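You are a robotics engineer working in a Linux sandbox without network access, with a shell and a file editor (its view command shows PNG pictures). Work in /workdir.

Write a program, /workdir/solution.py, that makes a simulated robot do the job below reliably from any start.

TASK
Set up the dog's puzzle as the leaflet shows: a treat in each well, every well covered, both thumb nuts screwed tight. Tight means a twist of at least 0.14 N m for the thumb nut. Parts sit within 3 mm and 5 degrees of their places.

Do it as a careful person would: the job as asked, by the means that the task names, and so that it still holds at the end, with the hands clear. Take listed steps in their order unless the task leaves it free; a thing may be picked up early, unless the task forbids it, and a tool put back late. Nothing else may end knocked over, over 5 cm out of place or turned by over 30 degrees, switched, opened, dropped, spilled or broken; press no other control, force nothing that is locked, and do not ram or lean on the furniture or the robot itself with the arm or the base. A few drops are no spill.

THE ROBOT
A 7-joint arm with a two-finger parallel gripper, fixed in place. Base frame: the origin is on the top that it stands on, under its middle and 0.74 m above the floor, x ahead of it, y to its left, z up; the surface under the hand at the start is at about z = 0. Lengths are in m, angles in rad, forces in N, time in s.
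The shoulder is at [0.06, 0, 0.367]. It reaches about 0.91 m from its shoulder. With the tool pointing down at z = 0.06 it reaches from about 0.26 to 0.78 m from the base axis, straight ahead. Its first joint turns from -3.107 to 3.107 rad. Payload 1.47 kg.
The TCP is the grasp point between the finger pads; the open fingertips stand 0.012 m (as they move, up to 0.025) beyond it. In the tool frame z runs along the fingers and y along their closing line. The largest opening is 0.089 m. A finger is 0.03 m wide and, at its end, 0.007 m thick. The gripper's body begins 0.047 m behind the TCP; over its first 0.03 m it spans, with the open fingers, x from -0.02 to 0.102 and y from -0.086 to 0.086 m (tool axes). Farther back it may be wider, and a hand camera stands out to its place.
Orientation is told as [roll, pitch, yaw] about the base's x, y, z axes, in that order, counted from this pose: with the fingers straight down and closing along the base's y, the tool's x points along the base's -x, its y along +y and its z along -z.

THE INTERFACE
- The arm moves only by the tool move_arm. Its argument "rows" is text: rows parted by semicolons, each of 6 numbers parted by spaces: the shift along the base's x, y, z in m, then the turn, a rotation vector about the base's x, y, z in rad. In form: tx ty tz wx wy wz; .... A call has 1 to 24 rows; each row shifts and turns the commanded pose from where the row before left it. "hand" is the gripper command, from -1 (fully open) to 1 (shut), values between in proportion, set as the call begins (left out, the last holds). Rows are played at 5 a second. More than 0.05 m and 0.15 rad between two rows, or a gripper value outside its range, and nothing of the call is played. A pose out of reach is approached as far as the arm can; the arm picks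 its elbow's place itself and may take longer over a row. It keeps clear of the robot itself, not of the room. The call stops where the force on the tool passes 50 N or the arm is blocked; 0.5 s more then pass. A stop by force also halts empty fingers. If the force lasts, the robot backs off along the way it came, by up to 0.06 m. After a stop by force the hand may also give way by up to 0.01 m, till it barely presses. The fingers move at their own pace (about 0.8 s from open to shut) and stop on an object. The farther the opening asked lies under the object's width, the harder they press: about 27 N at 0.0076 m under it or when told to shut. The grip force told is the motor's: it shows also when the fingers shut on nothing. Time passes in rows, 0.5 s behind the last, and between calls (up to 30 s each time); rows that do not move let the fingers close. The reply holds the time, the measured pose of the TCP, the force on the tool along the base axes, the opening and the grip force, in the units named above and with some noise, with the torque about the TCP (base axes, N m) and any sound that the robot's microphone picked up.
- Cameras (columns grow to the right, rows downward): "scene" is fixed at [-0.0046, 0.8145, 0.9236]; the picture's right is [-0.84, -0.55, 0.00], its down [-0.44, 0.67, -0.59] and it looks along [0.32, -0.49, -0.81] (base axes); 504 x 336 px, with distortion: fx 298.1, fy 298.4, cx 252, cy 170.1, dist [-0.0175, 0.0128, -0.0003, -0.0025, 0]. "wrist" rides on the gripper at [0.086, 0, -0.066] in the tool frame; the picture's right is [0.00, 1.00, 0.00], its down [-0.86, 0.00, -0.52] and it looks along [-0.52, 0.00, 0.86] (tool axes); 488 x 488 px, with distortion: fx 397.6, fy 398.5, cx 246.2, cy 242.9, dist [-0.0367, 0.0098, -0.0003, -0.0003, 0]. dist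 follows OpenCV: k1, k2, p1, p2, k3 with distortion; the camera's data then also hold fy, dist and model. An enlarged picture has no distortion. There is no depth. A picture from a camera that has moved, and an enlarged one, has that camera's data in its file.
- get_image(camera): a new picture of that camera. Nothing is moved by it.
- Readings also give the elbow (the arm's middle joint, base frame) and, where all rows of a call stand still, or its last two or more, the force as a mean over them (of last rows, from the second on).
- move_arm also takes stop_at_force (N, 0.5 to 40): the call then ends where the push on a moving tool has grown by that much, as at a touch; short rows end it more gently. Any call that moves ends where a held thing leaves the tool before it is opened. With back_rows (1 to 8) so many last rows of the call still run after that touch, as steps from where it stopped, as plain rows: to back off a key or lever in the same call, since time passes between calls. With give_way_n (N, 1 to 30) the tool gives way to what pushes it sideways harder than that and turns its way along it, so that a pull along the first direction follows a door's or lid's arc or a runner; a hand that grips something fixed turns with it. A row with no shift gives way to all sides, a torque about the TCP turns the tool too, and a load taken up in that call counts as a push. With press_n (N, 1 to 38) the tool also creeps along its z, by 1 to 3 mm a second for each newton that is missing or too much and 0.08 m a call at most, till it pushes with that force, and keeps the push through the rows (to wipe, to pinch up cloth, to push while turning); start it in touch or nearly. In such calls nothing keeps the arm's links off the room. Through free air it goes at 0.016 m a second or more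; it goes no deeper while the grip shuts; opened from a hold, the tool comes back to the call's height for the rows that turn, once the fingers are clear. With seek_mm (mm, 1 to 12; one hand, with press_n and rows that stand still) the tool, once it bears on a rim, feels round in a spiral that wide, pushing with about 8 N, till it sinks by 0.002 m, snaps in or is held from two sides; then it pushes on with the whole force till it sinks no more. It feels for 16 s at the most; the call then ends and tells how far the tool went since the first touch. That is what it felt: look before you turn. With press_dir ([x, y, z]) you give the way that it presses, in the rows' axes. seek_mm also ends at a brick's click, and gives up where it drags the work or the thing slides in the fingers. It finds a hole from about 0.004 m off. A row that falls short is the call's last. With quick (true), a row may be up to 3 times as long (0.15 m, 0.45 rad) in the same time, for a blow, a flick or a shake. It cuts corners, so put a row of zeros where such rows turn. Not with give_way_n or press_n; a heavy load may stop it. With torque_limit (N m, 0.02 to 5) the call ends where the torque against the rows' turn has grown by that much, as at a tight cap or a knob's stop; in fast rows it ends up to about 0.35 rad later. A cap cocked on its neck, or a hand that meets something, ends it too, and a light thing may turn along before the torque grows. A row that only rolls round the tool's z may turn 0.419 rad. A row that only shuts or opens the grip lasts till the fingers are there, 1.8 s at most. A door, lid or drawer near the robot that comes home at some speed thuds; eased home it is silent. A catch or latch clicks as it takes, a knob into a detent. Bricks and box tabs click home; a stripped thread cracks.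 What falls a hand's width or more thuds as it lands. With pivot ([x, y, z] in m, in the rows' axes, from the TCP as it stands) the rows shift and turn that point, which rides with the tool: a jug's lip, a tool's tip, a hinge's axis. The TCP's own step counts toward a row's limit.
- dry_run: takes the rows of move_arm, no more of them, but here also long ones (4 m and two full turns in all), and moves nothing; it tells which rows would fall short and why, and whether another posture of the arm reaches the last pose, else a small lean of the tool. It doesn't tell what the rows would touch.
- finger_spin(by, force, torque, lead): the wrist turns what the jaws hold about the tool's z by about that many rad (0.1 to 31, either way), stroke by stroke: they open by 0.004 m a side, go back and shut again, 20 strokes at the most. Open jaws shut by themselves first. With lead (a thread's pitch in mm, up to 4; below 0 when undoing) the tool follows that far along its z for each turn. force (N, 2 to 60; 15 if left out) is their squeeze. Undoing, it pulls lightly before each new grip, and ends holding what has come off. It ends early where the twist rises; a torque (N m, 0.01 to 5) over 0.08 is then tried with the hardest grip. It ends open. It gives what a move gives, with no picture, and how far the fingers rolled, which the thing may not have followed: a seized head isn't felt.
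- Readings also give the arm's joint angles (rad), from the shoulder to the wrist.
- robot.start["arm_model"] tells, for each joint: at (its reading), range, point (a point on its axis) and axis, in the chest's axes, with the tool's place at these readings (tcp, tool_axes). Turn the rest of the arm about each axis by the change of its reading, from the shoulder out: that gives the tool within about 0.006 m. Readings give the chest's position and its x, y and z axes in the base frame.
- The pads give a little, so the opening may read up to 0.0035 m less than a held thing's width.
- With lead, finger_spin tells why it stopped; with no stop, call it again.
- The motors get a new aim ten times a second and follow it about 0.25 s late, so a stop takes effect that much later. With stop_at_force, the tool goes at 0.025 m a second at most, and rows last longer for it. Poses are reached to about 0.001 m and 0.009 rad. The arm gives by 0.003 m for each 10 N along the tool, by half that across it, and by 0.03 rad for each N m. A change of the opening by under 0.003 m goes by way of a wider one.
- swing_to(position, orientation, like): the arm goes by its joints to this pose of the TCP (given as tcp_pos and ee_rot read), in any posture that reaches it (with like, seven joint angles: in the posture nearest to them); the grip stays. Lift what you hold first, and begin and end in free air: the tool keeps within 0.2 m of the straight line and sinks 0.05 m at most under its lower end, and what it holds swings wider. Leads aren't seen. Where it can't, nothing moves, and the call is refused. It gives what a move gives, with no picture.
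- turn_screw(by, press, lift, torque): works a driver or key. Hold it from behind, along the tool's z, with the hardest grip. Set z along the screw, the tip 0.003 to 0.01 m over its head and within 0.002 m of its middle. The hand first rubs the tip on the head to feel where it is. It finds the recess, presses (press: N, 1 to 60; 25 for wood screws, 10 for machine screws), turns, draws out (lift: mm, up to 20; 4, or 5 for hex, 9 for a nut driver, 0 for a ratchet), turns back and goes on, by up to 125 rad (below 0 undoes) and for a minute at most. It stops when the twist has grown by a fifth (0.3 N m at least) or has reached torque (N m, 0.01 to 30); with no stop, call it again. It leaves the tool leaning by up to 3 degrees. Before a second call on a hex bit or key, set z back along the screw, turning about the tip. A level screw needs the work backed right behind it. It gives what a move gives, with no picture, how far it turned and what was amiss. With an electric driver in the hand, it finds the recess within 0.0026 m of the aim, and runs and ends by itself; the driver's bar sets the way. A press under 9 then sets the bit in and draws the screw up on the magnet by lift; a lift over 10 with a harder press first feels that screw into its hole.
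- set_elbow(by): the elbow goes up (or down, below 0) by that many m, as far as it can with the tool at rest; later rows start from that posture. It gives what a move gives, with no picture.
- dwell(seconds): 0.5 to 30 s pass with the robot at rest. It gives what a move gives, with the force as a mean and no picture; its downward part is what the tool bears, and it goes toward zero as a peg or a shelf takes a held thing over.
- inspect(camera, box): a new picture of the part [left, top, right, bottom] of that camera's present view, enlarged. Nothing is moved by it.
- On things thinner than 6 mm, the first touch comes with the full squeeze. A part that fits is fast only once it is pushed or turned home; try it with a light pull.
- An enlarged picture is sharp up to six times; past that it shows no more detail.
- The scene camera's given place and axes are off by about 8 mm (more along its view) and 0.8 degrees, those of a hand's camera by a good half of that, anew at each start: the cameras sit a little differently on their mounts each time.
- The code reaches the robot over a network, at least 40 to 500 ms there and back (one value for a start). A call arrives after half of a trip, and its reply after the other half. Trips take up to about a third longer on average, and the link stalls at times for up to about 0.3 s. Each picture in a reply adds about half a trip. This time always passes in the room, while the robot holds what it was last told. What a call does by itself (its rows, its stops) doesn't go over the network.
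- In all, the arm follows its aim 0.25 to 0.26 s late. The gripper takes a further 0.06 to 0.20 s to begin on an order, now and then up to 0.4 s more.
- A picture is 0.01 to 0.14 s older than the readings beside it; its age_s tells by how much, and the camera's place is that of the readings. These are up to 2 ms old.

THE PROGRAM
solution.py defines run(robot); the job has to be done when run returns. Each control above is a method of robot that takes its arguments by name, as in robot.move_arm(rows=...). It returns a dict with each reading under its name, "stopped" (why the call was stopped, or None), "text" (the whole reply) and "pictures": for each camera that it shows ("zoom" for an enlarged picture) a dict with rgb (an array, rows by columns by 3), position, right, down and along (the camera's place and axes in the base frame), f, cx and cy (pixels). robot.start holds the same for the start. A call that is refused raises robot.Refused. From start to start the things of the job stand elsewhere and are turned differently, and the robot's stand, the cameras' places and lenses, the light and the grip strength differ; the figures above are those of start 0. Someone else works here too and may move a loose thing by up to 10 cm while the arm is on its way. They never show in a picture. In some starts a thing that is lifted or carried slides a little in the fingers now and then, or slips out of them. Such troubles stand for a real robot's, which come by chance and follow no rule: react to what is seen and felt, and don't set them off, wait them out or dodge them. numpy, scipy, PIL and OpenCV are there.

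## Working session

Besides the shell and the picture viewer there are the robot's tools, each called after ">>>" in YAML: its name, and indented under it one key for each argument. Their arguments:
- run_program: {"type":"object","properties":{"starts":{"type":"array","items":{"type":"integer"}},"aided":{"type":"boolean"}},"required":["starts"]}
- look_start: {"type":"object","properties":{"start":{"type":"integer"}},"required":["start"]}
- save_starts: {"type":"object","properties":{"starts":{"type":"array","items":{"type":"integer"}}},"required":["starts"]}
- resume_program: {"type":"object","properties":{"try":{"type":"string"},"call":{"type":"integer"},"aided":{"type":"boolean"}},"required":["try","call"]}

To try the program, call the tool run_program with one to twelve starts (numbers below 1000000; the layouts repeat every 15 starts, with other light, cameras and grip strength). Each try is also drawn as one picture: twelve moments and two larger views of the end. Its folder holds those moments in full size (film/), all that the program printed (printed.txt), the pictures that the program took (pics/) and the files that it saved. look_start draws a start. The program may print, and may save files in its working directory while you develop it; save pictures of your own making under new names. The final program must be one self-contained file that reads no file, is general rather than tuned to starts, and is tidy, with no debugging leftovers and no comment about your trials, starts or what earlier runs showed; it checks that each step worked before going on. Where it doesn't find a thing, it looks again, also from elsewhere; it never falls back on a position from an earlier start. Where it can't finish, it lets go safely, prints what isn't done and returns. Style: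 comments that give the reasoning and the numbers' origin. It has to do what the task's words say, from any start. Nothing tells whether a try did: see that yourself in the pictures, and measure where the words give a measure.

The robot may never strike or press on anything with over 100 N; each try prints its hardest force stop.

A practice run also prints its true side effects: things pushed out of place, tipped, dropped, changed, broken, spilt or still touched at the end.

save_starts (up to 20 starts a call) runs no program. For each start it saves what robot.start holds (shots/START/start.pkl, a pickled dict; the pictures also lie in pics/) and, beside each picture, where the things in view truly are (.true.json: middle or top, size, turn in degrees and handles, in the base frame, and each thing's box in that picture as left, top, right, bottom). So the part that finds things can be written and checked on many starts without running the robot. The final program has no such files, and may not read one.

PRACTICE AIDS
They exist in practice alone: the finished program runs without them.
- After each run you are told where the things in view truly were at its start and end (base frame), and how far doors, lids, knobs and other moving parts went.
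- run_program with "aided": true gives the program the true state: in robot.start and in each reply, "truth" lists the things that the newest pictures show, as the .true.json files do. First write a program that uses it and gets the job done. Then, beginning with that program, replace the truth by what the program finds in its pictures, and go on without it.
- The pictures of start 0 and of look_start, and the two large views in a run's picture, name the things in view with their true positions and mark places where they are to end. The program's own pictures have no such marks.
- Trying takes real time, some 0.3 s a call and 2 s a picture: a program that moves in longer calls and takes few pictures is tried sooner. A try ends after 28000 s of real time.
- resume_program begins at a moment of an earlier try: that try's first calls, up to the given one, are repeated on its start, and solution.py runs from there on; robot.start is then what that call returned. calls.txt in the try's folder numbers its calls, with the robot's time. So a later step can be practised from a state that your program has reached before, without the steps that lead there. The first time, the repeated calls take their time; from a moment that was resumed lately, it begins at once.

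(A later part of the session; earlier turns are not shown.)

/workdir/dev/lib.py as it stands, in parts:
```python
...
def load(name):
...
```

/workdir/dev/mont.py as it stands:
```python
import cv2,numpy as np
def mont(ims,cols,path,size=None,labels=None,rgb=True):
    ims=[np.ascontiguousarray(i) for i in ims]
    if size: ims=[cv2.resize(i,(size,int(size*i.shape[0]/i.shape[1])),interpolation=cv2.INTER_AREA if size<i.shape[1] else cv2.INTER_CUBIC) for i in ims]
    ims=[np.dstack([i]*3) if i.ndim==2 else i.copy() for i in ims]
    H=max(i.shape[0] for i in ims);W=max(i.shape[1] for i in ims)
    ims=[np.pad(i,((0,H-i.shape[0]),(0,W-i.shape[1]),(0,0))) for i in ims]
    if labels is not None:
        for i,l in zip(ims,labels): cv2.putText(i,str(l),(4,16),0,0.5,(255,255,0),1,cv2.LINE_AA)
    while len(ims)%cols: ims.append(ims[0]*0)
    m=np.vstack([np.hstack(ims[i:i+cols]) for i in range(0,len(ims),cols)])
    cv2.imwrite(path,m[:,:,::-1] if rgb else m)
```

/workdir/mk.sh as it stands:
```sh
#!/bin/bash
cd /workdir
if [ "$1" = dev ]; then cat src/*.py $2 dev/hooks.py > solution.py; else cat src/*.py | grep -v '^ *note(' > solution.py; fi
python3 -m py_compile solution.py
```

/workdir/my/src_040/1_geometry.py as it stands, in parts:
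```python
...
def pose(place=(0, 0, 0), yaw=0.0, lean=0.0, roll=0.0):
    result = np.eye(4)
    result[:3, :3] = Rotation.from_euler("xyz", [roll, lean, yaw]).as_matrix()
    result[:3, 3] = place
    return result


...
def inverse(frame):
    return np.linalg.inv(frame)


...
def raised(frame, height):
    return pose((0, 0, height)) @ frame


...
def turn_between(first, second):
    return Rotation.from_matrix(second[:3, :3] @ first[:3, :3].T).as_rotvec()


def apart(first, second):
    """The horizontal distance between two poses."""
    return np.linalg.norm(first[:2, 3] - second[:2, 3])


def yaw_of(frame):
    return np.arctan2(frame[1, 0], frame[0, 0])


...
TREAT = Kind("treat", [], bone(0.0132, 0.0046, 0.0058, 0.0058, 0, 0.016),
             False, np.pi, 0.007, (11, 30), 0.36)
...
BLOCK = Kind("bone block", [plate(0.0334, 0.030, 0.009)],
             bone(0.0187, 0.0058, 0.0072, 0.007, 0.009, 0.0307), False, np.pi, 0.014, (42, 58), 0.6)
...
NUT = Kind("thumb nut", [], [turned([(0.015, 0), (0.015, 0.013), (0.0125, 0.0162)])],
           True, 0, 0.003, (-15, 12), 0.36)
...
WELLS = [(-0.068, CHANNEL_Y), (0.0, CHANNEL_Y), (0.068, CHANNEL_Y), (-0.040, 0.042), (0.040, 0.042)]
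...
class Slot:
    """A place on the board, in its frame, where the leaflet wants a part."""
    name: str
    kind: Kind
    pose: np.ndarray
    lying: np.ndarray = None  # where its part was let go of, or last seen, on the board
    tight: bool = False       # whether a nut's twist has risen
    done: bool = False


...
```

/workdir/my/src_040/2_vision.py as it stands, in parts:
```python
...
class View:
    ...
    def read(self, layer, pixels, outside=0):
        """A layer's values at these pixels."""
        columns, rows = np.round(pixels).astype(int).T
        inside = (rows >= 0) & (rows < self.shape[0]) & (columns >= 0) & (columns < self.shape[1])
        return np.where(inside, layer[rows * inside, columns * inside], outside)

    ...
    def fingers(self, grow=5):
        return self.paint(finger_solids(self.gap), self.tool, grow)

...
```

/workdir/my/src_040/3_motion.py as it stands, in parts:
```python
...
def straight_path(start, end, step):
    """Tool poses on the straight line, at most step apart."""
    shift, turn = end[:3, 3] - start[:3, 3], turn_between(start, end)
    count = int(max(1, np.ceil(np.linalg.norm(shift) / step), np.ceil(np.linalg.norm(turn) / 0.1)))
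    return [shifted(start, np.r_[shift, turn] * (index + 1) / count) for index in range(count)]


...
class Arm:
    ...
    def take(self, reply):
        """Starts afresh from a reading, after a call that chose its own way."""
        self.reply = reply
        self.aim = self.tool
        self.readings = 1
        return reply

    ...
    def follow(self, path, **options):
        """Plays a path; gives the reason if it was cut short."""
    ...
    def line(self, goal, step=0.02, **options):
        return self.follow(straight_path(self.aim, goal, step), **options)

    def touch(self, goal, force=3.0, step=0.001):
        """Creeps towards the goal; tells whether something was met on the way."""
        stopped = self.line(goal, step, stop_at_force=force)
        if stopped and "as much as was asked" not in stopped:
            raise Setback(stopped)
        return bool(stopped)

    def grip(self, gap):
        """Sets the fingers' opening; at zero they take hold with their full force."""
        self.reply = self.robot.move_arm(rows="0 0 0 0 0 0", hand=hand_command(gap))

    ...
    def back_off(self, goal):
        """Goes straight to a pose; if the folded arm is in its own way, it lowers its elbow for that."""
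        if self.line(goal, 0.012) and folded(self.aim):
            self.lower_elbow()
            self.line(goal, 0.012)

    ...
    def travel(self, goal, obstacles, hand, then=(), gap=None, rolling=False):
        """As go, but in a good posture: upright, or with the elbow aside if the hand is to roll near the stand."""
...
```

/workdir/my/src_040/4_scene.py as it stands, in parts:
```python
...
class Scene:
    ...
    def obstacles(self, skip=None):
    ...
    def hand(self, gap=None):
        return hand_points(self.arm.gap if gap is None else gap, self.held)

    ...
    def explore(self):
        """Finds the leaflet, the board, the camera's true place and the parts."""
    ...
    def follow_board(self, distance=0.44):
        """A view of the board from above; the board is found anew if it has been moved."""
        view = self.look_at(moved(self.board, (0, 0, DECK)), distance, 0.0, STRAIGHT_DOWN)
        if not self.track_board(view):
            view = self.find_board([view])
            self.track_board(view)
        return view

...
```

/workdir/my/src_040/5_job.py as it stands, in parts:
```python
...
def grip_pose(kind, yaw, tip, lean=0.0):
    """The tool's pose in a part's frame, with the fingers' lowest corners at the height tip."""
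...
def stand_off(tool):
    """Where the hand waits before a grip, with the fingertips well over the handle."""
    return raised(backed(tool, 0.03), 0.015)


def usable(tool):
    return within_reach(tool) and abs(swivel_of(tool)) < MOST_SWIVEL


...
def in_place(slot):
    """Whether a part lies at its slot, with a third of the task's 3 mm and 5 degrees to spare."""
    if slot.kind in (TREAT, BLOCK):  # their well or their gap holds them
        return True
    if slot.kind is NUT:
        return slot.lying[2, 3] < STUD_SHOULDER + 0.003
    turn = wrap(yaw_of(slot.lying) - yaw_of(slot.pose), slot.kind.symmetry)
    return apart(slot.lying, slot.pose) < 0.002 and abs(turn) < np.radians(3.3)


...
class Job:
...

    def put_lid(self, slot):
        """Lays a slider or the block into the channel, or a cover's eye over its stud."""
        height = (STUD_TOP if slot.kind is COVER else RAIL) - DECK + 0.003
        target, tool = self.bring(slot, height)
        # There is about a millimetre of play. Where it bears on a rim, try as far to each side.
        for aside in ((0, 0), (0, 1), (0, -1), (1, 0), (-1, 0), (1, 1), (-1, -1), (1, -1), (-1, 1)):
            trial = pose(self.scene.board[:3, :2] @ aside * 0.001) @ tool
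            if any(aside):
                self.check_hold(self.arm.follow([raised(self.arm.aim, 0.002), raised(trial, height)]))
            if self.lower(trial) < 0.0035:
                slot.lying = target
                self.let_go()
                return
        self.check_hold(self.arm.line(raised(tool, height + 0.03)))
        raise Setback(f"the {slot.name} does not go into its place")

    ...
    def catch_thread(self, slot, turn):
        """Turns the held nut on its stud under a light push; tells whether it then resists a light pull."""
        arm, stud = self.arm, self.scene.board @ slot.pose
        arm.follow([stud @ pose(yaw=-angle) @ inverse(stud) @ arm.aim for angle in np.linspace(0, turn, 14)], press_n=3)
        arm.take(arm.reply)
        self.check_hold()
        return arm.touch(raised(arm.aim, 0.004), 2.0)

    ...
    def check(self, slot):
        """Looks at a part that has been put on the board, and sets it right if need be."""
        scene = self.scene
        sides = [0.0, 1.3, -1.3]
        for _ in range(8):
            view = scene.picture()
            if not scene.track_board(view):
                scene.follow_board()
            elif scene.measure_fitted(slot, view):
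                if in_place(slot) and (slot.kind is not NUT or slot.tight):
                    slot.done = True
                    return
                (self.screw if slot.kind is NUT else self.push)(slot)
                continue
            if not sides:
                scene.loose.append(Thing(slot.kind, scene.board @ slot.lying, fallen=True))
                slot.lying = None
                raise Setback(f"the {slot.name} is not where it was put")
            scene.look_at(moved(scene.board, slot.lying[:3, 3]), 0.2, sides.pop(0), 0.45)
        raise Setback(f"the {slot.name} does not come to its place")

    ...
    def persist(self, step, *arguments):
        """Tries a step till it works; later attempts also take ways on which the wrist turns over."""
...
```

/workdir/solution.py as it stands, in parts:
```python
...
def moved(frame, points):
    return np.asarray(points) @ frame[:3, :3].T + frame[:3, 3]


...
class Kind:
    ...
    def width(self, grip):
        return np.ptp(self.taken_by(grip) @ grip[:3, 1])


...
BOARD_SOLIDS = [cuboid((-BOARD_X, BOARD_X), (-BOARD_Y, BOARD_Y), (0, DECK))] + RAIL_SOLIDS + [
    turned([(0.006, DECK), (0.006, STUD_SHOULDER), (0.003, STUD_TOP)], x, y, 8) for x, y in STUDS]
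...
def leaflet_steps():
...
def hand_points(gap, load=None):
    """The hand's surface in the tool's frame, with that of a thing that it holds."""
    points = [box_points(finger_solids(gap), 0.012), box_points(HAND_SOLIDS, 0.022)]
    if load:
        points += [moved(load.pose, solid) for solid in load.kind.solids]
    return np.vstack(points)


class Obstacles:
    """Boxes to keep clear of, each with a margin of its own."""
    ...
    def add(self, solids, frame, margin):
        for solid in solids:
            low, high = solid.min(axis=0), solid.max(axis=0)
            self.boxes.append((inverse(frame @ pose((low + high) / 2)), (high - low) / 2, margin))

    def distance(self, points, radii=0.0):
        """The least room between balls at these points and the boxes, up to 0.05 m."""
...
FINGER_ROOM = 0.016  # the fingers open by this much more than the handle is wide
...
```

View /workdir/start0/pics/000_scene.png

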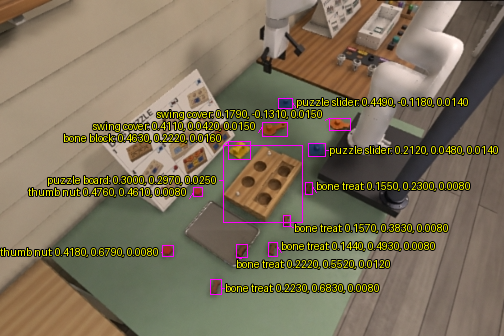

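```bash
cd /workdir && sed -n 1,40p dev/show.py; python3 dev/show.py 040_start311 52 63 -p 2>&1 | cut -c1-260 | tail -40
```

```text
"""show.py RUN [from to] [-p] : notes of a run; -p montage of pictures"""
import sys,pickle,glob
sys.path.insert(0,'dev')
from mont import mont
exec(open('src/1_geometry.py').read()); exec(open('src/2_vision.py').read())
np.set_printoptions(precision=1,suppress=True,linewidth=200)
args=[a for a in sys.argv[1:] if not a.startswith('-')]; opts=[a for a in sys.argv[1:] if a.startswith('-')]
run=sorted(glob.glob(f'runs/{args[0]}*'),key=len)[0]
L=pickle.load(open(run+'/log.pkl','rb'))
a,b=(int(args[1]),int(args[2])) if len(args)>2 else (0,9999)
only=[o[3:].split(',') for o in opts if o.startswith('-k=')]
def fmt(x,held=False):
    if isinstance(x,np.ndarray) and x.shape==(4,4):
        r=np.degrees(Rotation.from_matrix((DOWN@x if held else x)[:3,:3]).as_euler('xyz'))
        return f'{1000*x[:3,3]}{r}'
    if isinstance(x,np.ndarray): return str(1000*x)
    if isinstance(x,dict): return f"s{x['share']}/m{x['misfit']}"+(f" d{1000*x['values']}" if '-v' in opts else '')
    if isinstance(x,list): return '['+' '.join(fmt(y) for y in x)+']'
    if isinstance(x,float): return f'{x:.4g}'
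    return str(x)[:70]
if '-q' not in opts:
  for n in L['notes']:
    if a<=n[0]<=b and (not only or n[1] in only[0]): print(n[0],*[fmt(x,n[1]=='held') for x in n[1:]])
if '-c' in opts:
    for e in L['log']:
        if a<=e['n']<=b:
            r=e['reply']; k={k:(v if k!='rows' else v.count(';')+1) for k,v in e['args'].items()}
            print(e['n'],e['call'],e['stack'][1:4],k,1000*np.array(r['tcp_pos']) if 'tcp_pos' in r else r['text'][:60],r.get('wrist_force',''),r.get('finger_gap',''),(r.get('stopped') or '')[:80])
if '-p' in opts:
    P=[(e['n'],list(e['reply']['pictures'].values())[0]['rgb']) for e in L['log'] if e['call'] in('get_image','inspect') and a<=e['n']<=b]
    cols=4 if len(P)>6 else min(3,len(P))
    mont([p[1] for p in P],cols,'my/show.png',size=380 if cols==4 else 488,labels=[p[0] for p in P])
56 held treat [-1.   0.1 32.8][  0.1   0.2 179.9] s0.96/m0.35 [-0.8 -0.  32.8][  0.1   0.1 179.9]
56 track [436.5 342.1  -0. ][ 0.  -0.  91.5] s0.98/m0.44
58 held treat [-1.1  0.  32.8][  0.1   0.2 179.9] s0.94/m0.36 [-0.8 -0.  32.8][  0.1   0.1 179.9]
58 track [436.  342.1  -0. ][ 0.  -0.  91.6] s0.99/m0.6
63 track [436.1 341.6  -0. ][ 0.  -0.  91.5] s0.97/m0.4
63 fitted treat in the front left well [ 0.8 -3.1  0. ][ 0.   0.  -0.8] s0.86/m0.52 0.9927
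```

View /workdir/my/show.png

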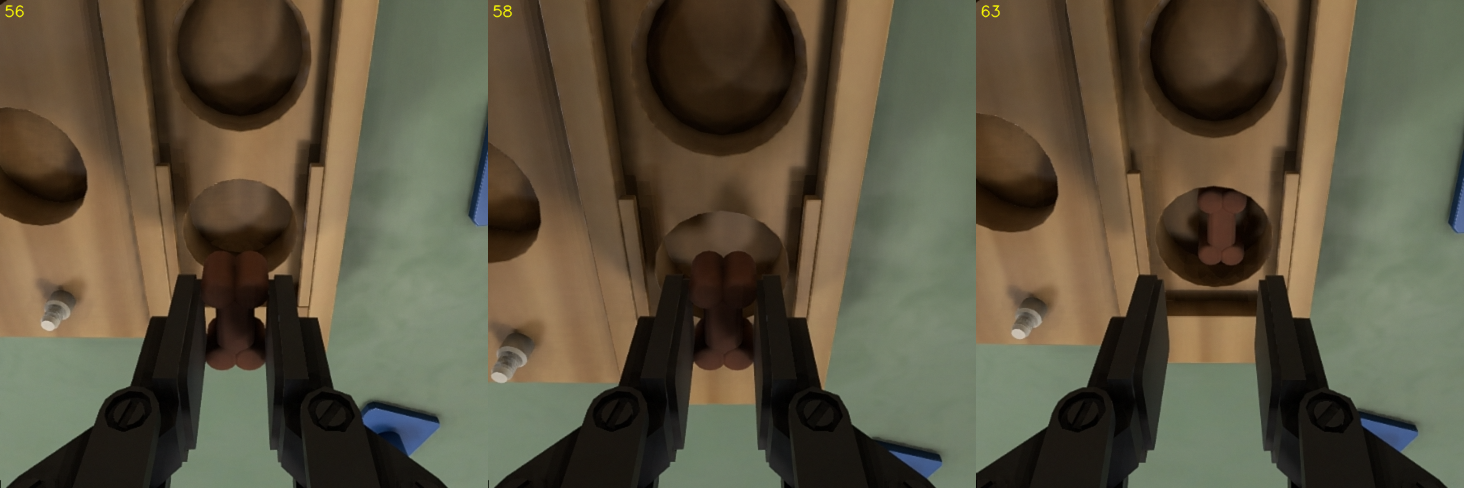

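```bash
cd /workdir && for a in "303 330 356" "305 376 400" "308 250 272" "311 315 327" "300 124 131" "305 60 80"; do set -- $a; echo "== $1"; python3 dev/show.py 040_start$1 $2 $3 -k=grip,closed,setback,fallen,held,unwound | cut -c1-170; done
```

```text
== 303
336 grip swing cover [-0.  -0.  36.1][180.    0.   17.2] True
340 closed 0.0229 0.0239 28.1 [0 0.6 0.1]
341 setback the part has slipped out of the fingers
356 fallen swing cover [ 686.2 -287.8   -0.4][ -0.5  -1.  -23.4] 0.9435 4
== 305
377 unwound [-1.8 -0.3 -0.1  2.1 -0.   1.4  0.3] [ -36.2 -367.4  439.9] None
379 grip swing cover [-0.  -0.  36.1][180.    0.   34.4] True
383 closed 0.0235 0.024 27.9 [0.9 -0.3 0.5]
384 setback the part has slipped out of the fingers
400 fallen swing cover [ -13.8 -291.4   -0.4][  0.1  -0.8 -86.8] 0.9468 4
== 308
251 grip bone block [-2.2  0.  40.3][180.  -17.2  -0. ] False
255 closed 0.0256 0.026 27.7 [-0.7 0.3 0.1]
258 setback stopped in row 20: the held thing left the tool; the commanded pose is
== 311
318 closed 0.0288 0.03 28.1 [0.2 0 -0.5]
322 held thumb nut [ 1.9  0.  27.6][-0.2  0.2 89.8] s1.0/m0.17 [ 1.6  0.  28.4][-0.   0.2 89.8]
324 held thumb nut [ 1.9  0.  27.5][-0.2  0.2 89.8] s0.98/m0.25 [ 1.6  0.  28.4][-0.   0.2 89.8]
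325 setback the thumb nut is off the axis that the hand turns about
== 300
127 grip treat [-0.  -0.  31.4][180.   0. -90.] False
130 setback the arm fell short
== 305
69 setback the treat cannot be reached
```

```bash
cd /workdir && python3 dev/show.py 040_start308 255 300 -k=grip,closed,setback,fallen,held,unwound,measure | cut -c1-170; echo; python3 dev/show.py 040_start311 305 345 -k=grip,closed,setback,fallen,held,unwound,measure,lowered | cut -c1-170; echo; python3 dev/show.py 040_start300 122 160 -c -q | cut -c1-230 | grep -v dry_run | sed -n '1,14p'
```

```text
255 closed 0.0256 0.026 27.7 [-0.7 0.3 0.1]
258 setback stopped in row 20: the held thing left the tool; the commanded pose is
273 fallen bone block [ 310.4 -455.9    2.1][  0.   -0.3 -42.9] 0.8784 4
275 grip bone block [ 0.  0. 37.][180.   0.  -0.] False
278 closed 0.026 0.026 27.5 [0 -0.1 0.6]
282 held bone block [-1.1  0.1 37.8][ -0.1  -0.5 180. ] s1.0/m0.26 [-0.3 -0.  37.2][ -0.1  -0.  179.9]
289 measure bone block [ 130.3 -292.3    0. ][ 0.   0.  90.1] [s1.0/m0.32]
291 grip bone block [-0. -0. 39.][180.   0. 180.] True
292 measure bone block [ 130.3 -291.7    0. ][ 0.   0.  89.9] [s0.95/m0.57]
295 closed 0.0259 0.026 28 [-0.8 0.9 0.2]
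299 held bone block [ 0.8  0.  38.2][-0.1  1.  -0. ] s0.96/m0.4 [ 0.4  0.  39.5][-0.2 -0.  -0.2]

305 lowered [ 0.2 -0.1  0.6] [-0.7 0.3 -0.2] stopped in row 23: the force on the tool changed by as much as was ask
311 measure thumb nut [155.3 439.   -0. ][-0. -0. -0.] [s1.0/m0.21]
314 grip thumb nut [-0.  -0.  27.9][180.   0.  90.] True
315 measure thumb nut [155.5 439.4  -0. ][-0. -0. -0.] [s0.97/m0.44]
318 closed 0.0288 0.03 28.1 [0.2 0 -0.5]
322 held thumb nut [ 1.9  0.  27.6][-0.2  0.2 89.8] s1.0/m0.17 [ 1.6  0.  28.4][-0.   0.2 89.8]
324 held thumb nut [ 1.9  0.  27.5][-0.2  0.2 89.8] s0.98/m0.25 [ 1.6  0.  28.4][-0.   0.2 89.8]
325 setback the thumb nut is off the axis that the hand turns about
329 held thumb nut [ 1.8  0.  27.8][-0.1  0.2 89.8] s1.0/m0.16 [ 1.6  0.  28.4][-0.   0.2 89.8]
336 measure thumb nut [466.5 103.9   0. ][-0.  0. -0.] [s1.0/m0.28]
338 grip thumb nut [-0.  -0.  27.9][180.   0.  15.] True
339 measure thumb nut [466.5 104.1   0. ][-0.  0.  0.] [s0.99/m0.36]
342 closed 0.0296 0.02994 27.8 [0.4 0.6 -0.6]

122 move_arm ['go', 'travel', 'look_at'] {'rows': 15} [160.8 226.  174.1] [0.1, -0.7, 0.7] 0.0278 
123 get_image ['_picture', 'look_at', 'examine'] {'camera': 'wrist'} taken   
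126 move_arm ['go', 'travel', 'reach_for'] {'rows': 24, 'hand': -0.21621621621621623} [186.9 305.4 125. ] [-0.3, -0.1, 0.4] 0.0539 
127 move_arm ['go', 'travel', 'reach_for'] {'rows': 12} [154.9 229.8  77.3] [0.2, -0.6, 0.1] 0.0539 
128 get_image ['_picture', 'pick', 'fetch'] {'camera': 'wrist'} taken   
129 move_arm ['line', 'pick', 'fetch'] {'rows': 1} [154.9 229.9  77.3] [-0.4, 0.4, 0.2] 0.0539 
130 move_arm ['line', 'touch', 'pick'] {'rows': 16, 'stop_at_force': 3.0} [155.1 229.7  48.2] [-0.6, -0.7, -0.7] 0.0539 
132 move_arm ['go', 'travel', 'look_at'] {'rows': 24} [159.1 225.3 166.8] [-0.6, 0.0, 0.5] 0.0539 
133 move_arm ['go', 'travel', 'look_at'] {'rows': 7} [160.6 225.9 173.4] [-0.8, 0.5, 0.5] 0.0539 
134 get_image ['_picture', 'look_at', 'examine'] {'camera': 'wrist'} taken   
135 set_elbow ['travel', 'reach_for', 'pick'] {'by': 0.3} [160.5 225.8 173.2] [0.5, -0.7, -0.4] 0.0539 
137 move_arm ['go', 'travel', 'reach_for'] {'rows': 24, 'hand': -0.21621621621621623} [160.3 231.4 120.9] [0.4, 0.5, 0.9] 0.0539 
138 move_arm ['go', 'travel', 'reach_for'] {'rows': 6} [160.5 231.6  76.3] [0.6, -0.7, 0.5] 0.0539 
139 get_image ['_picture', 'pick', 'fetch'] {'camera': 'wrist'} taken   
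```

```bash
cd /workdir && python3 - <<'EOF'
p='src/1_geometry.py'
s=open(p).read()
old='''    tight: bool = False       # whether a nut's twist has risen
'''
new='''    tight: bool = False       # whether a nut's twist has risen
    draws: int = 0            # how often a treat has been drawn towards the middle of its well
'''
assert s.count(old)==1
open(p,'w').write(s.replace(old,new))
p='src/5_job.py'
s=open(p).read()
old='''    if slot.kind in (TREAT, BLOCK):  # their well or their gap holds them
        return True
'''
new='''    if slot.kind is BLOCK:  # its gap holds it
        return True
    if slot.kind is TREAT:  # it is in its well in any case, so the job does not wait for it
        return apart(slot.lying, slot.pose) < 0.002 or slot.draws > 1
'''
assert s.count(old)==1
s=s.replace(old,new)
old='''    def put_lid(self, slot):
'''
new='''    def centre(self, slot):
        """Draws a treat that has landed aside to the middle of its well; the shut fingertips fit in there."""
        arm, scene = self.arm, self.scene
        slot.draws += 1
        tool = min((scene.board @ slot.lying @ grip_pose(TREAT, yaw, TREAT.height) for yaw in (0, np.pi)),
                   key=lambda tool: np.linalg.norm(turn_between(arm.aim, tool)))
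        way = scene.board[:3, :2] @ (slot.pose - slot.lying)[:2, 3]
        if usable(tool) and arm.travel(stand_off(tool), scene.obstacles(), scene.hand(0), [tool], 0.0):
            if not arm.touch(raised(tool, 0.003), step=0.003) and arm.touch(raised(tool, -0.003), 2.0):
                arm.touch(pose(way) @ arm.aim, 5.0)
                slot.lying = pose(slot.pose[:3, 3], yaw_of(slot.lying))
            arm.back_off(stand_off(arm.aim))
            arm.grip(0.04)

    def put_lid(self, slot):
'''
assert s.count(old)==1
s=s.replace(old,new)
old='''                (self.screw if slot.kind is NUT else self.push)(slot)
'''
new='''                {TREAT: self.centre, NUT: self.screw}.get(slot.kind, self.push)(slot)
'''
assert s.count(old)==1
s=s.replace(old,new)
open(p,'w').write(s)
EOF
cat > dev/offcentre.py <<'EOF'

# ---- dev: treats only, put off-centre on purpose
_way_in=way_in
_OFF={'front left':(0,0.004),'front middle':(0.0028,0),'front right':(-0.002,-0.003),'back left':(0,-0.0045),'back right':(0,0)}
def way_in(slot):
    t=_way_in(slot)
    if slot.kind is TREAT:
        for k,v in _OFF.items():
            if k in slot.name: t=pose((*v,0))@t
    return t
def _do(self):
    self.scene.explore()
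    for slot in self.scene.slots[:5]: self.persist(self.fill,slot)
    self.scene.follow_board(0.3)
Job.do=_do
EOF
./mk.sh && python3 dev/lint.py; ./mk.sh dev dev/offcentre.py
```

```text
(no output)
```

>>> run_program:
  starts: [16,20,23]
  aided: true

```text
start 16: the program ran to its end; ended at 1973 s after 1129 calls; force stops 0; side effects: none; picture: runs/041_start16/film.png
truly, at the start (base frame, m): puzzle board middle [0.333, -0.163, 0.025], turned 141.0 degrees; bone treat middle [0.38, 0.111, 0.008], turned 154.0 degrees; bone treat middle [0.239, 0.201, 0.012], turned 124.0 degrees; bone treat middle [0.185, 0.284, 0.008], turned 175.0 degrees; bone treat middle [0.537, 0.022, 0.008], turned 175.0 degrees; bone treat middle [0.474, -0.019, 0.008], turned 96.0 degrees; puzzle slider middle [0.645, -0.361, 0.014], turned -60.0 degrees; swing cover middle [0.598, -0.504, 0.015], turned -161.0 degrees; puzzle slider middle [0.547, -0.261, 0.014], turned 32.0 degrees; swing cover middle [0.639, -0.186, 0.015], turned 148.0 degrees; bone block middle [0.774, -0.293, 0.016], turned 70.0 degrees; thumb nut middle [0.465, 0.068, 0.008], turned -168.0 degrees; thumb nut middle [0.352, 0.249, 0.008], turned 124.0 degrees
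truly, at the end (base frame, m): puzzle board middle [0.333, -0.163, 0.025], turned 141.0 degrees; bone treat middle [0.36, -0.129, 0.017], turned 140.0 degrees; bone treat middle [0.239, 0.201, 0.012], turned 124.0 degrees; bone treat middle [0.185, 0.284, 0.008], turned 175.0 degrees; bone treat middle [0.273, -0.362, 0.008], turned 120.0 degrees; bone treat middle [0.412, -0.172, 0.017], turned 141.0 degrees; puzzle slider middle [0.645, -0.361, 0.014], turned -60.0 degrees; swing cover middle [0.598, -0.504, 0.015], turned -161.0 degrees; puzzle slider middle [0.547, -0.261, 0.014], turned 32.0 degrees; swing cover middle [0.639, -0.186, 0.015], turned 148.0 degrees; bone block middle [0.774, -0.293, 0.016], turned 70.0 degrees; thumb nut middle [0.465, 0.068, 0.008], turned -168.0 degrees; thumb nut middle [0.352, 0.249, 0.008], turned 124.0 degrees
183 Setback: no grip was found to fit the treat in.
268 Setback: no grip was found to fit the treat in.
353 Setback: no grip was found to fit the treat in.
438 Setback: no grip was found to fit the treat in.
523 Setback: no grip was found to fit the treat in.
608 Setback: no grip was found to fit the treat in.
693 Setback: no grip was found to fit the treat in.
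778 Setback: no grip was found to fit the treat in.
863 Setback: no grip was found to fit the treat in.
948 Setback: no grip was found to fit the treat in.
1035 Setback: no grip was found to fit the treat in.
1128 Setback: no grip was found to fit the treat in.
Stopped: no grip was found to fit the treat in. Not done: treat in the front right well, treat in the back left well, treat in the back right well, left slider, right slider, bone block, left swing cover, right swing cover, left thumb nut, right thumb nut

start 20: the program ran to its end; ended at 1999 s after 1201 calls; force stops 0; side effects: none; picture: runs/041_start20/film.png
truly, at the start (base frame, m): puzzle board middle [0.224, -0.267, 0.025], turned -167.0 degrees; bone treat middle [0.397, 0.135, 0.008], turned -110.0 degrees; bone treat middle [0.159, -0.059, 0.008], turned -33.0 degrees; bone treat middle [0.295, 0.092, 0.008], turned 9.0 degrees; bone treat middle [0.314, -0.001, 0.012], turned -95.0 degrees; bone treat middle [0.479, -0.131, 0.008], turned -11.0 degrees; puzzle slider middle [0.246, -0.504, 0.014], turned -60.0 degrees; swing cover middle [0.182, -0.774, 0.015], turned 140.0 degrees; puzzle slider middle [0.442, -0.229, 0.014], turned 26.0 degrees; swing cover middle [0.498, -0.631, 0.015], turned 30.0 degrees; bone block middle [0.385, -0.457, 0.016], turned -50.0 degrees; thumb nut middle [0.494, 0.05, 0.008], turned -98.0 degrees; thumb nut middle [0.489, 0.172, 0.008], turned 136.0 degrees; dog puzzle leaflet middle [0.624, -0.25, 0.133], turned -90.0 degrees; treat tray middle [0.305, -0.05, 0.005], turned -90.0 degrees
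truly, at the end (base frame, m): puzzle board middle [0.224, -0.267, 0.025], turned -167.0 degrees; bone treat middle [0.397, 0.135, 0.008], turned -110.0 degrees; bone treat middle [-0.013, -0.311, 0.008], turned -90.0 degrees; bone treat middle [0.479, -0.131, 0.008], turned -11.0 degrees; puzzle slider middle [0.246, -0.504, 0.014], turned -60.0 degrees; swing cover middle [0.182, -0.774, 0.015], turned 140.0 degrees; puzzle slider middle [0.442, -0.229, 0.014], turned 26.0 degrees; swing cover middle [0.498, -0.631, 0.015], turned 30.0 degrees; bone block middle [0.385, -0.457, 0.016], turned -50.0 degrees; thumb nut middle [0.494, 0.05, 0.008], turned -98.0 degrees; thumb nut middle [0.489, 0.172, 0.008], turned 136.0 degrees; treat tray middle [0.305, -0.05, 0.005], turned -90.0 degrees
213 Setback: no grip was found to fit the treat in.
300 Setback: no grip was found to fit the treat in.
390 Setback: no grip was found to fit the treat in.
480 Setback: no grip was found to fit the treat in.
570 Setback: no grip was found to fit the treat in.
660 Setback: no grip was found to fit the treat in.
750 Setback: no grip was found to fit the treat in.
840 Setback: no grip was found to fit the treat in.
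930 Setback: no grip was found to fit the treat in.
1020 Setback: no grip was found to fit the treat in.
1110 Setback: no grip was found to fit the treat in.
1200 Setback: no grip was found to fit the treat in.
Stopped: no grip was found to fit the treat in. Not done: treat in the front right well, treat in the back left well, treat in the back right well, left slider, right slider, bone block, left swing cover, right swing cover, left thumb nut, right thumb nut

start 23: the program ran to its end; ended at 2348 s after 1205 calls; force stops 0; side effects: none; picture: runs/041_start23/film.png
truly, at the start (base frame, m): puzzle board middle [0.325, -0.278, 0.025], turned -91.0 degrees; bone treat middle [0.304, -0.065, 0.012], turned -159.0 degrees; bone treat middle [0.103, -0.228, 0.008], turned 119.0 degrees; bone treat middle [0.385, 0.001, 0.012], turned -78.0 degrees; bone treat middle [0.452, -0.168, 0.008], turned -78.0 degrees; puzzle slider middle [0.473, -0.327, 0.014], turned 63.0 degrees; swing cover middle [0.063, -0.491, 0.015], turned -2.0 degrees; puzzle slider middle [0.231, -0.592, 0.014], turned 176.0 degrees; swing cover middle [0.426, -0.639, 0.015], turned -18.0 degrees; bone block middle [0.574, -0.532, 0.016], turned 5.0 degrees; thumb nut middle [0.288, 0.088, 0.008], turned -5.0 degrees; treat tray middle [0.305, -0.05, 0.005], turned -90.0 degrees
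truly, at the end (base frame, m): puzzle board middle [0.325, -0.278, 0.025], turned -91.0 degrees; bone treat middle [0.286, -0.211, 0.017], turned 90.0 degrees; bone treat middle [0.103, -0.228, 0.008], turned 119.0 degrees; bone treat middle [0.466, 0.096, 0.008], turned -117.0 degrees; bone treat middle [0.282, -0.279, 0.017], turned -91.0 degrees; bone treat middle [0.117, -0.355, 0.008], turned 180.0 degrees; puzzle slider middle [0.473, -0.327, 0.014], turned 63.0 degrees; swing cover middle [0.063, -0.491, 0.015], turned -2.0 degrees; puzzle slider middle [0.231, -0.592, 0.014], turned 176.0 degrees; swing cover middle [0.426, -0.639, 0.015], turned -18.0 degrees; bone block middle [0.574, -0.532, 0.016], turned 5.0 degrees; thumb nut middle [0.459, -0.005, 0.008], turned 162.0 degrees; thumb nut middle [0.288, 0.088, 0.008], turned -5.0 degrees; treat tray middle [0.305, -0.05, 0.005], turned -90.0 degrees
205 Setback: no grip was found to fit the treat in.
295 Setback: no grip was found to fit the treat in.
386 Setback: no grip was found to fit the treat in.
476 Setback: no grip was found to fit the treat in.
568 Setback: no grip was found to fit the treat in.
658 Setback: no grip was found to fit the treat in.
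748 Setback: no grip was found to fit the treat in.
839 Setback: no grip was found to fit the treat in.
931 Setback: no grip was found to fit the treat in.
1022 Setback: no grip was found to fit the treat in.
1114 Setback: no grip was found to fit the treat in.
1204 Setback: no grip was found to fit the treat in.
Stopped: no grip was found to fit the treat in. Not done: treat in the front right well, treat in the back left well, treat in the back right well, left slider, right slider, bone block, left swing cover, right swing cover, left thumb nut, right thumb nut
```

```bash
cd /workdir && ./mk.sh && python3 - <<'EOF'
exec(open('solution.py').read())
ob=Obstacles(); ob.add(BOARD_SOLIDS,np.eye(4),-0.002)
grip=grip_pose(TREAT,0,TREAT.tip); hand=hand_points(TREAT.width(grip)+FINGER_ROOM)
S=leaflet_steps()
for i,off in ((0,(0,0)),(0,(0,.004)),(2,(0,0)),(2,(-.002,-.003)),(2,(0,.001)),(2,(0,.002))):
    print(S[i].name,off,'room %.1f mm'%(1000*ob.distance(moved(pose((*off,0))@way_in(S[i])@grip,hand))))
EOF
for s in 16 20 23; do echo == $s; python3 dev/show.py 041_start$s 40 125 -k=fitted | cut -c1-150; done; python3 dev/show.py 041_start16 55 80 -c -q | grep centre | cut -c1-220
```

```text
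treat in the front left well (0, 0) room 2.3 mm
treat in the front left well (0, 0.004) room 0.4 mm
treat in the front right well (0, 0) room 2.3 mm
treat in the front right well (-0.002, -0.003) room -0.2 mm
treat in the front right well (0, 0.001) room 1.3 mm
treat in the front right well (0, 0.002) room 0.3 mm
== 16
60 fitted treat in the front left well [-0.8  5.  -0. ][-0.  0. -0.] s0.82/m0.61 0.9931
68 fitted treat in the front left well [ 0.8  0.5 -0. ][-0.  -0.   0.3] s0.85/m0.51 1
88 fitted treat in the front middle well [ 2.   0.3 -0. ][-0.   0.  -0.2] s0.86/m0.61 0.996
96 fitted treat in the front middle well [ 1.7 -0.3 -0. ][-0. -0. -0.] s0.87/m0.55 0.996
== 20
88 fitted treat in the front left well [-0.5  3.9 -0. ][-0.  -0.  -0.1] s0.83/m0.56 0.993
97 fitted treat in the front left well [-0.2  3.3 -0. ][-0.   0.  -0.1] s0.88/m0.45 0.9952
105 fitted treat in the front left well [ 0.4  2.6 -0. ][-0.   0.  -0.1] s0.84/m0.56 0.9896
== 23
63 fitted treat in the front left well [ 1.   4.9 -0. ][-0.   0.   0.6] s0.85/m0.7 0.9858
71 fitted treat in the front left well [ 1.   4.2 -0. ][ 0.  -0.   0.5] s0.84/m0.73 0.9896
79 fitted treat in the front left well [ 1.3  3.2 -0. ][ 0.  -0.   0.5] s0.84/m0.66 0.993
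100 fitted treat in the front middle well [ 4.   0.5 -0. ][ -0.    0.  179.9] s0.85/m0.64 0.992
108 fitted treat in the front middle well [ 2.2 -0.3 -0. ][ -0.    0.  179.8] s0.83/m0.56 0.9941
116 fitted treat in the front middle well [ 1.5 -0.9 -0. ][  0.    0.  179.9] s0.89/m0.52 0.9944
61 dry_run ['go', 'travel', 'centre'] {'rows': 3} every row is in reach   
62 move_arm ['go', 'travel', 'centre'] {'rows': 4, 'hand': 1.0} [ 409.9 -176.5   94.7] [-0.2, -0.8, -0.2] 0.0 
63 move_arm ['line', 'touch', 'centre'] {'rows': 14, 'stop_at_force': 3.0} [ 411.  -175.8   53.2] [0.1, -0.1, 0.2] 0.0 
64 move_arm ['line', 'touch', 'centre'] {'rows': 7, 'stop_at_force': 2.0} [ 411.1 -177.1   49.2] [-0.5, 0.1, 0.1] 0.0 stopped in row 6: the force on the tool changed by as much as was asked; the com
65 move_arm ['line', 'touch', 'centre'] {'rows': 6, 'stop_at_force': 5.0} [ 413.1 -172.1   49.4] [-0.1, -0.1, 0.2] 0.0 
66 move_arm ['line', 'back_off', 'centre'] {'rows': 4} [ 411.  -171.3   93.9] [0.2, -0.4, -0.3] 0.0 
67 move_arm ['centre', 'check', 'fill'] {'rows': 1, 'hand': 0.09909909909909909} [ 411.3 -171.4   93.8] [-0.3, 0.9, 0.4] 0.0401 
```

```bash
cd /workdir && python3 - <<'EOF'
p='src/5_job.py'
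s=open(p).read()
old='''                arm.touch(pose(way) @ arm.aim, 5.0)
                slot.lying = pose(slot.pose[:3, 3], yaw_of(slot.lying))
'''
new='''                arm.rub([arm.aim] * 3 + straight_path(arm.aim, pose(way) @ arm.aim, 0.001))
                slot.lying = pose(slot.pose[:3, 3], yaw_of(slot.lying))
'''
assert s.count(old)==1
s=s.replace(old,new)
old='''        arm.follow([stud @ pose(yaw=-angle) @ inverse(stud) @ arm.aim for angle in np.linspace(0, turn, 14)], press_n=3)
        arm.take(arm.reply)
'''
new='''        arm.rub([stud @ pose(yaw=-angle) @ inverse(stud) @ arm.aim for angle in np.linspace(0, turn, 14)])
'''
assert s.count(old)==1
s=s.replace(old,new)
open(p,'w').write(s)
p='src/3_motion.py'
s=open(p).read()
old='''    def grip(self, gap):
'''
new='''    def rub(self, path):
        """Follows a path while the tool keeps up a light push along the fingers."""
        self.follow(path, press_n=3)
        self.take(self.reply)

    def grip(self, gap):
'''
assert s.count(old)==1
open(p,'w').write(s.replace(old,new))
EOF
cat > dev/offcentre.py <<'EOF'

# ---- dev: treats only, put off-centre on purpose
_bring=Job.bring
_OFF={'front left':(0,0.003),'front middle':(0.0028,0),'front right':(-0.002,-0.003),'back left':(0,-0.0045),'back right':(0.001,0.004)}
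def _b(self,slot,height,targets=None):
    t,tool=_bring(self,slot,height,targets)
    for k,v in _OFF.items():
        if k in slot.name: tool=pose(self.scene.board[:3,:2]@v)@tool
    self.arm.line(raised(tool,height))
    return t,tool
Job.bring=_b
def _do(self):
    self.scene.explore()
    for slot in self.scene.slots[:5]: self.persist(self.fill,slot)
    self.scene.follow_board(0.3)
Job.do=_do
EOF
./mk.sh && python3 dev/lint.py; ./mk.sh dev dev/offcentre.py; cat dev/nudge.py
```

```text
# ---- dev: treats are let go of over the rim of their well; other parts are first refused, to try the nudge
_rng=np.random.default_rng(3)
_once=set()
_put=Job.put_treat
def _put_treat(self,slot):
    if slot.name in _once: return _put(self,slot)
    _once.add(slot.name)
    target,tool=self.bring(slot,0.02)
    a=_rng.uniform(0,7)+1e4*self.scene.board[0,3]; d=_rng.uniform(0.010,0.02)
    self.arm.line(raised(pose((d*np.cos(a),d*np.sin(a),0))@tool,0.03))
    slot.lying=raised(target,WELL_FLOOR-target[2,3])
    self.let_go(self.arm.gap+0.008)
Job.put_treat=_put_treat
_grips=Job.grips
def _refusing(self,thing,slot,view):
    if thing.kind is not TREAT and thing.kind.name not in _once:
        if thing.tries>1 and getattr(thing,'asked',0)>=4: _once.add(thing.kind.name)
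        else:
            thing.asked=getattr(thing,'asked',0)+1
            return iter(())
    return _grips(self,thing,slot,view)
Job.grips=_refusing
_nudge=Job.nudge
def _noted(self,thing):
    n=len(_LOG); _nudge(self,thing); note('nudge',thing.kind.name,thing.pose,n)
Job.nudge=_noted
```

>>> run_program:
  starts: [16,20,23]
  aided: true

```text
start 16: the program ran to its end; ended at 343 s after 192 calls; force stops 0; side effects: none; picture: runs/042_start16/film.png
truly, at the start (base frame, m): puzzle board middle [0.333, -0.163, 0.025], turned 141.0 degrees; bone treat middle [0.38, 0.111, 0.008], turned 154.0 degrees; bone treat middle [0.239, 0.201, 0.012], turned 124.0 degrees; bone treat middle [0.185, 0.284, 0.008], turned 175.0 degrees; bone treat middle [0.537, 0.022, 0.008], turned 175.0 degrees; bone treat middle [0.474, -0.019, 0.008], turned 96.0 degrees; puzzle slider middle [0.645, -0.361, 0.014], turned -60.0 degrees; swing cover middle [0.598, -0.504, 0.015], turned -161.0 degrees; puzzle slider middle [0.547, -0.261, 0.014], turned 32.0 degrees; swing cover middle [0.639, -0.186, 0.015], turned 148.0 degrees; bone block middle [0.774, -0.293, 0.016], turned 70.0 degrees; thumb nut middle [0.465, 0.068, 0.008], turned -168.0 degrees; thumb nut middle [0.352, 0.249, 0.008], turned 124.0 degrees
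truly, at the end (base frame, m): puzzle board middle [0.333, -0.163, 0.025], turned 141.0 degrees; bone treat middle [0.36, -0.13, 0.017], turned 141.0 degrees; bone treat middle [0.338, -0.22, 0.017], turned -40.0 degrees; bone treat middle [0.275, -0.171, 0.017], turned 141.0 degrees; bone treat middle [0.31, -0.085, 0.017], turned 141.0 degrees; bone treat middle [0.414, -0.174, 0.017], turned 139.0 degrees; puzzle slider middle [0.645, -0.361, 0.014], turned -60.0 degrees; swing cover middle [0.598, -0.504, 0.015], turned -161.0 degrees; puzzle slider middle [0.547, -0.261, 0.014], turned 32.0 degrees; swing cover middle [0.639, -0.186, 0.015], turned 148.0 degrees; bone block middle [0.774, -0.293, 0.016], turned 70.0 degrees; thumb nut middle [0.465, 0.068, 0.008], turned -168.0 degrees; thumb nut middle [0.352, 0.249, 0.008], turned 124.0 degrees; treat tray middle [0.222, 0.12, 0.005], turned -43.0 degrees; dog puzzle leaflet middle [0.644, 0.137, 0.133], turned -45.0 degrees
The puzzle is set up.

start 20: the program ran to its end; ended at 436 s after 247 calls; force stops 0; side effects: none; picture: runs/042_start20/film.png
truly, at the start (base frame, m): puzzle board middle [0.224, -0.267, 0.025], turned -167.0 degrees; bone treat middle [0.397, 0.135, 0.008], turned -110.0 degrees; bone treat middle [0.159, -0.059, 0.008], turned -33.0 degrees; bone treat middle [0.295, 0.092, 0.008], turned 9.0 degrees; bone treat middle [0.314, -0.001, 0.012], turned -95.0 degrees; bone treat middle [0.479, -0.131, 0.008], turned -11.0 degrees; puzzle slider middle [0.246, -0.504, 0.014], turned -60.0 degrees; swing cover middle [0.182, -0.774, 0.015], turned 140.0 degrees; puzzle slider middle [0.442, -0.229, 0.014], turned 26.0 degrees; swing cover middle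 [0.498, -0.631, 0.015], turned 30.0 degrees; bone block middle [0.385, -0.457, 0.016], turned -50.0 degrees; thumb nut middle [0.494, 0.05, 0.008], turned -98.0 degrees; thumb nut middle [0.489, 0.172, 0.008], turned 136.0 degrees; dog puzzle leaflet middle [0.624, -0.25, 0.133], turned -90.0 degrees; treat tray middle [0.305, -0.05, 0.005], turned -90.0 degrees
truly, at the end (base frame, m): puzzle board middle [0.224, -0.267, 0.025], turned -167.0 degrees; bone treat middle [0.195, -0.318, 0.017], turned -166.0 degrees; bone treat middle [0.28, -0.21, 0.017], turned 13.0 degrees; bone treat middle [0.148, -0.242, 0.017], turned 14.0 degrees; bone treat middle [0.214, -0.225, 0.017], turned -168.0 degrees; bone treat middle [0.273, -0.298, 0.017], turned -167.0 degrees; puzzle slider middle [0.246, -0.504, 0.014], turned -60.0 degrees; swing cover middle [0.182, -0.774, 0.015], turned 140.0 degrees; puzzle slider middle [0.442, -0.229, 0.014], turned 26.0 degrees; swing cover middle [0.498, -0.631, 0.015], turned 30.0 degrees; bone block middle [0.385, -0.457, 0.016], turned -50.0 degrees; thumb nut middle [0.494, 0.05, 0.008], turned -98.0 degrees; thumb nut middle [0.489, 0.172, 0.008], turned 136.0 degrees; treat tray middle [0.305, -0.05, 0.005], turned -90.0 degrees; dog puzzle leaflet middle [0.624, -0.25, 0.133], turned -90.0 degrees
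The puzzle is set up.

start 23: the program ran to its end; ended at 419 s after 214 calls; force stops 0; side effects: none; picture: runs/042_start23/film.png
truly, at the start (base frame, m): puzzle board middle [0.325, -0.278, 0.025], turned -91.0 degrees; bone treat middle [0.304, -0.065, 0.012], turned -159.0 degrees; bone treat middle [0.103, -0.228, 0.008], turned 119.0 degrees; bone treat middle [0.385, 0.001, 0.012], turned -78.0 degrees; bone treat middle [0.452, -0.168, 0.008], turned -78.0 degrees; puzzle slider middle [0.473, -0.327, 0.014], turned 63.0 degrees; swing cover middle [0.063, -0.491, 0.015], turned -2.0 degrees; puzzle slider middle [0.231, -0.592, 0.014], turned 176.0 degrees; swing cover middle [0.426, -0.639, 0.015], turned -18.0 degrees; bone block middle [0.574, -0.532, 0.016], turned 5.0 degrees; thumb nut middle [0.288, 0.088, 0.008], turned -5.0 degrees; treat tray middle [0.305, -0.05, 0.005], turned -90.0 degrees
truly, at the end (base frame, m): puzzle board middle [0.325, -0.278, 0.025], turned -91.0 degrees; bone treat middle [0.284, -0.21, 0.017], turned 89.0 degrees; bone treat middle [0.368, -0.318, 0.017], turned 89.0 degrees; bone treat middle [0.366, -0.238, 0.017], turned 89.0 degrees; bone treat middle [0.282, -0.277, 0.017], turned -91.0 degrees; bone treat middle [0.281, -0.345, 0.017], turned -91.0 degrees; puzzle slider middle [0.473, -0.327, 0.014], turned 63.0 degrees; swing cover middle [0.063, -0.491, 0.015], turned -2.0 degrees; puzzle slider middle [0.231, -0.592, 0.014], turned 176.0 degrees; swing cover middle [0.426, -0.639, 0.015], turned -18.0 degrees; bone block middle [0.574, -0.532, 0.016], turned 5.0 degrees; thumb nut middle [0.288, 0.088, 0.008], turned -5.0 degrees; treat tray middle [0.305, -0.05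, 0.005], turned -90.0 degrees; dog puzzle leaflet middle [0.624, -0.25, 0.133], turned -90.0 degrees
The puzzle is set up.
```

```bash
cd /workdir && for s in 16 20 23; do echo == $s; python3 dev/show.py 042_start$s -k=fitted | cut -c1-110; done; python3 - <<'EOF'
exec(open('dev/lib.py').read())
for s in (16,20,23):
    L=pickle.load(open(f'runs/042_start{s}/log.pkl','rb'))
    print(s,[(e['reply']['wrist_force'][2],e['reply']['stopped']) for e in L['log'] if e['call']=='move_arm' and 'rub' in e['stack']])
    T=[e['reply']['truth'] for e in L['log'] if e['reply'].get('truth')][-1]
    b=[t for t in T if t['name']=='puzzle board'][0] if isinstance(T,list) else None
    print(b)
    B=pose((*b['middle'][:2],0),np.radians(b.get('turn',b.get('turned',0))))
    for t in T:
        if 'treat' in t['name'] and 'tray' not in t['name']:
            p=moved(inverse(B),t['middle'])[:2]; w=min(WELLS,key=lambda w:np.linalg.norm(p-w)); print('  ',w,np.round(1000*(p-w),1))
EOF
```

```text
== 16
61 fitted treat in the front left well [-1.   0.8 -0. ][-0.  0. -2.] s0.86/m0.47 1
82 fitted treat in the front middle well [ 2.6  0.8 -0. ][0. 0. 0.] s0.82/m0.6 0.9966
90 fitted treat in the front middle well [ 0.7  0.4 -0. ][ 0.  -0.  -0.4] s0.84/m0.52 0.9986
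112 fitted treat in the front right well [-2.2 -1.6 -0. ][  0.   -0.  171.3] s0.66/m1.04 0.8934
121 fitted treat in the front right well [ 0.1 -0.4  0. ][  0.    0.  169.4] s0.52/m1.12 0.8697
147 fitted treat in the back left well [ 0.5 -4.3 -0. ][   0.    -0.  -179.3] s0.81/m0.71 0.9791
156 fitted treat in the back left well [ 0.6 -0.6  0. ][ -0.   0. 180.] s0.9/m0.46 0.9942
180 fitted treat in the back right well [0.7 3.  0. ][   0.    -0.  -179.8] s0.86/m0.53 0.9967
188 fitted treat in the back right well [0.6 0.5 0. ][   0.     0.  -179.9] s0.87/m0.51 0.9979
== 20
88 fitted treat in the front left well [-0.5  3.4 -0. ][-0.   0.  -0.5] s0.86/m0.56 0.9889
96 fitted treat in the front left well [ 0.1  0.4 -0. ][ 0. -0.  0.] s0.89/m0.45 0.996
117 fitted treat in the front middle well [ 2.6 -0.3 -0. ][ -0.    0.  179.3] s0.94/m0.45 0.9979
126 fitted treat in the front middle well [ 0.8 -0.7 -0. ][ -0.    0.  179.2] s0.94/m0.4 0.9985
149 fitted treat in the front right well [-3.4 -0.2  0. ][   0.     0.  -179.2] s0.88/m0.41 0.9961
157 fitted treat in the front right well [0.  0.5 0. ][   0.     0.  -179.5] s0.93/m0.43 0.9978
202 fitted treat in the back left well [-0.9 -4.4 -0. ][0.  0.  0.3] s0.85/m0.53 0.9928
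211 fitted treat in the back left well [-0.  -0.5  0. ][ 0. -0. -0.] s0.91/m0.38 0.9922
235 fitted treat in the back right well [ 1.   4.7 -0. ][   0.    -0.  -179.7] s0.81/m0.63 0.9984
243 fitted treat in the back right well [-0.3  0.7  0. ][   0.     0.  -179.4] s0.89/m0.45 0.9945
== 23
64 fitted treat in the front left well [ 1.4  2.5 -0. ][-0.  -0.  -0.6] s0.85/m0.63 0.9895
73 fitted treat in the front left well [ 0.4  1.1 -0. ][ 0. -0. -1.] s0.84/m0.69 0.9955
96 fitted treat in the front middle well [ 4.2  0.5 -0. ][ -0.    0.  179.8] s0.78/m0.76 0.9879
104 fitted treat in the front middle well [-0.3 -0.6 -0. ][ -0.    0.  179.4] s0.88/m0.51 0.9948
126 fitted treat in the front right well [-1.  -0.3 -0. ][  0.    0.  179.7] s0.91/m0.4 0.9948
150 fitted treat in the back left well [ 0.2 -5.  -0. ][ 0.  -0.  -0.4] s0.9/m0.53 1
158 fitted treat in the back left well [ 0.2 -1.3 -0. ][-0.  -0.  -0.4] s0.91/m0.55 0.9986
202 fitted treat in the back right well [ 2.1  3.7 -0. ][  -0.     0.  -179.7] s0.92/m0.54 0.9906
210 fitted treat in the back right well [ 0.1  0.8 -0. ][   0.     0.  -179.8] s0.93/m0.54 0.9939
16 [(3.2, None), (3.9, None), (1.8, None), (2.6, None)]
{'name': 'puzzle board', 'centre': [0.333, -0.163, 0.025], 'size': [0.26, 0.17, 0.05], 'yaw': 141.0, 'tilt': 0, 'foot_top_z': [0.0, 0.05]}Traceback (most recent call last):
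  File "<stdin>", line 8, in <module>
KeyError: 'middle'
```

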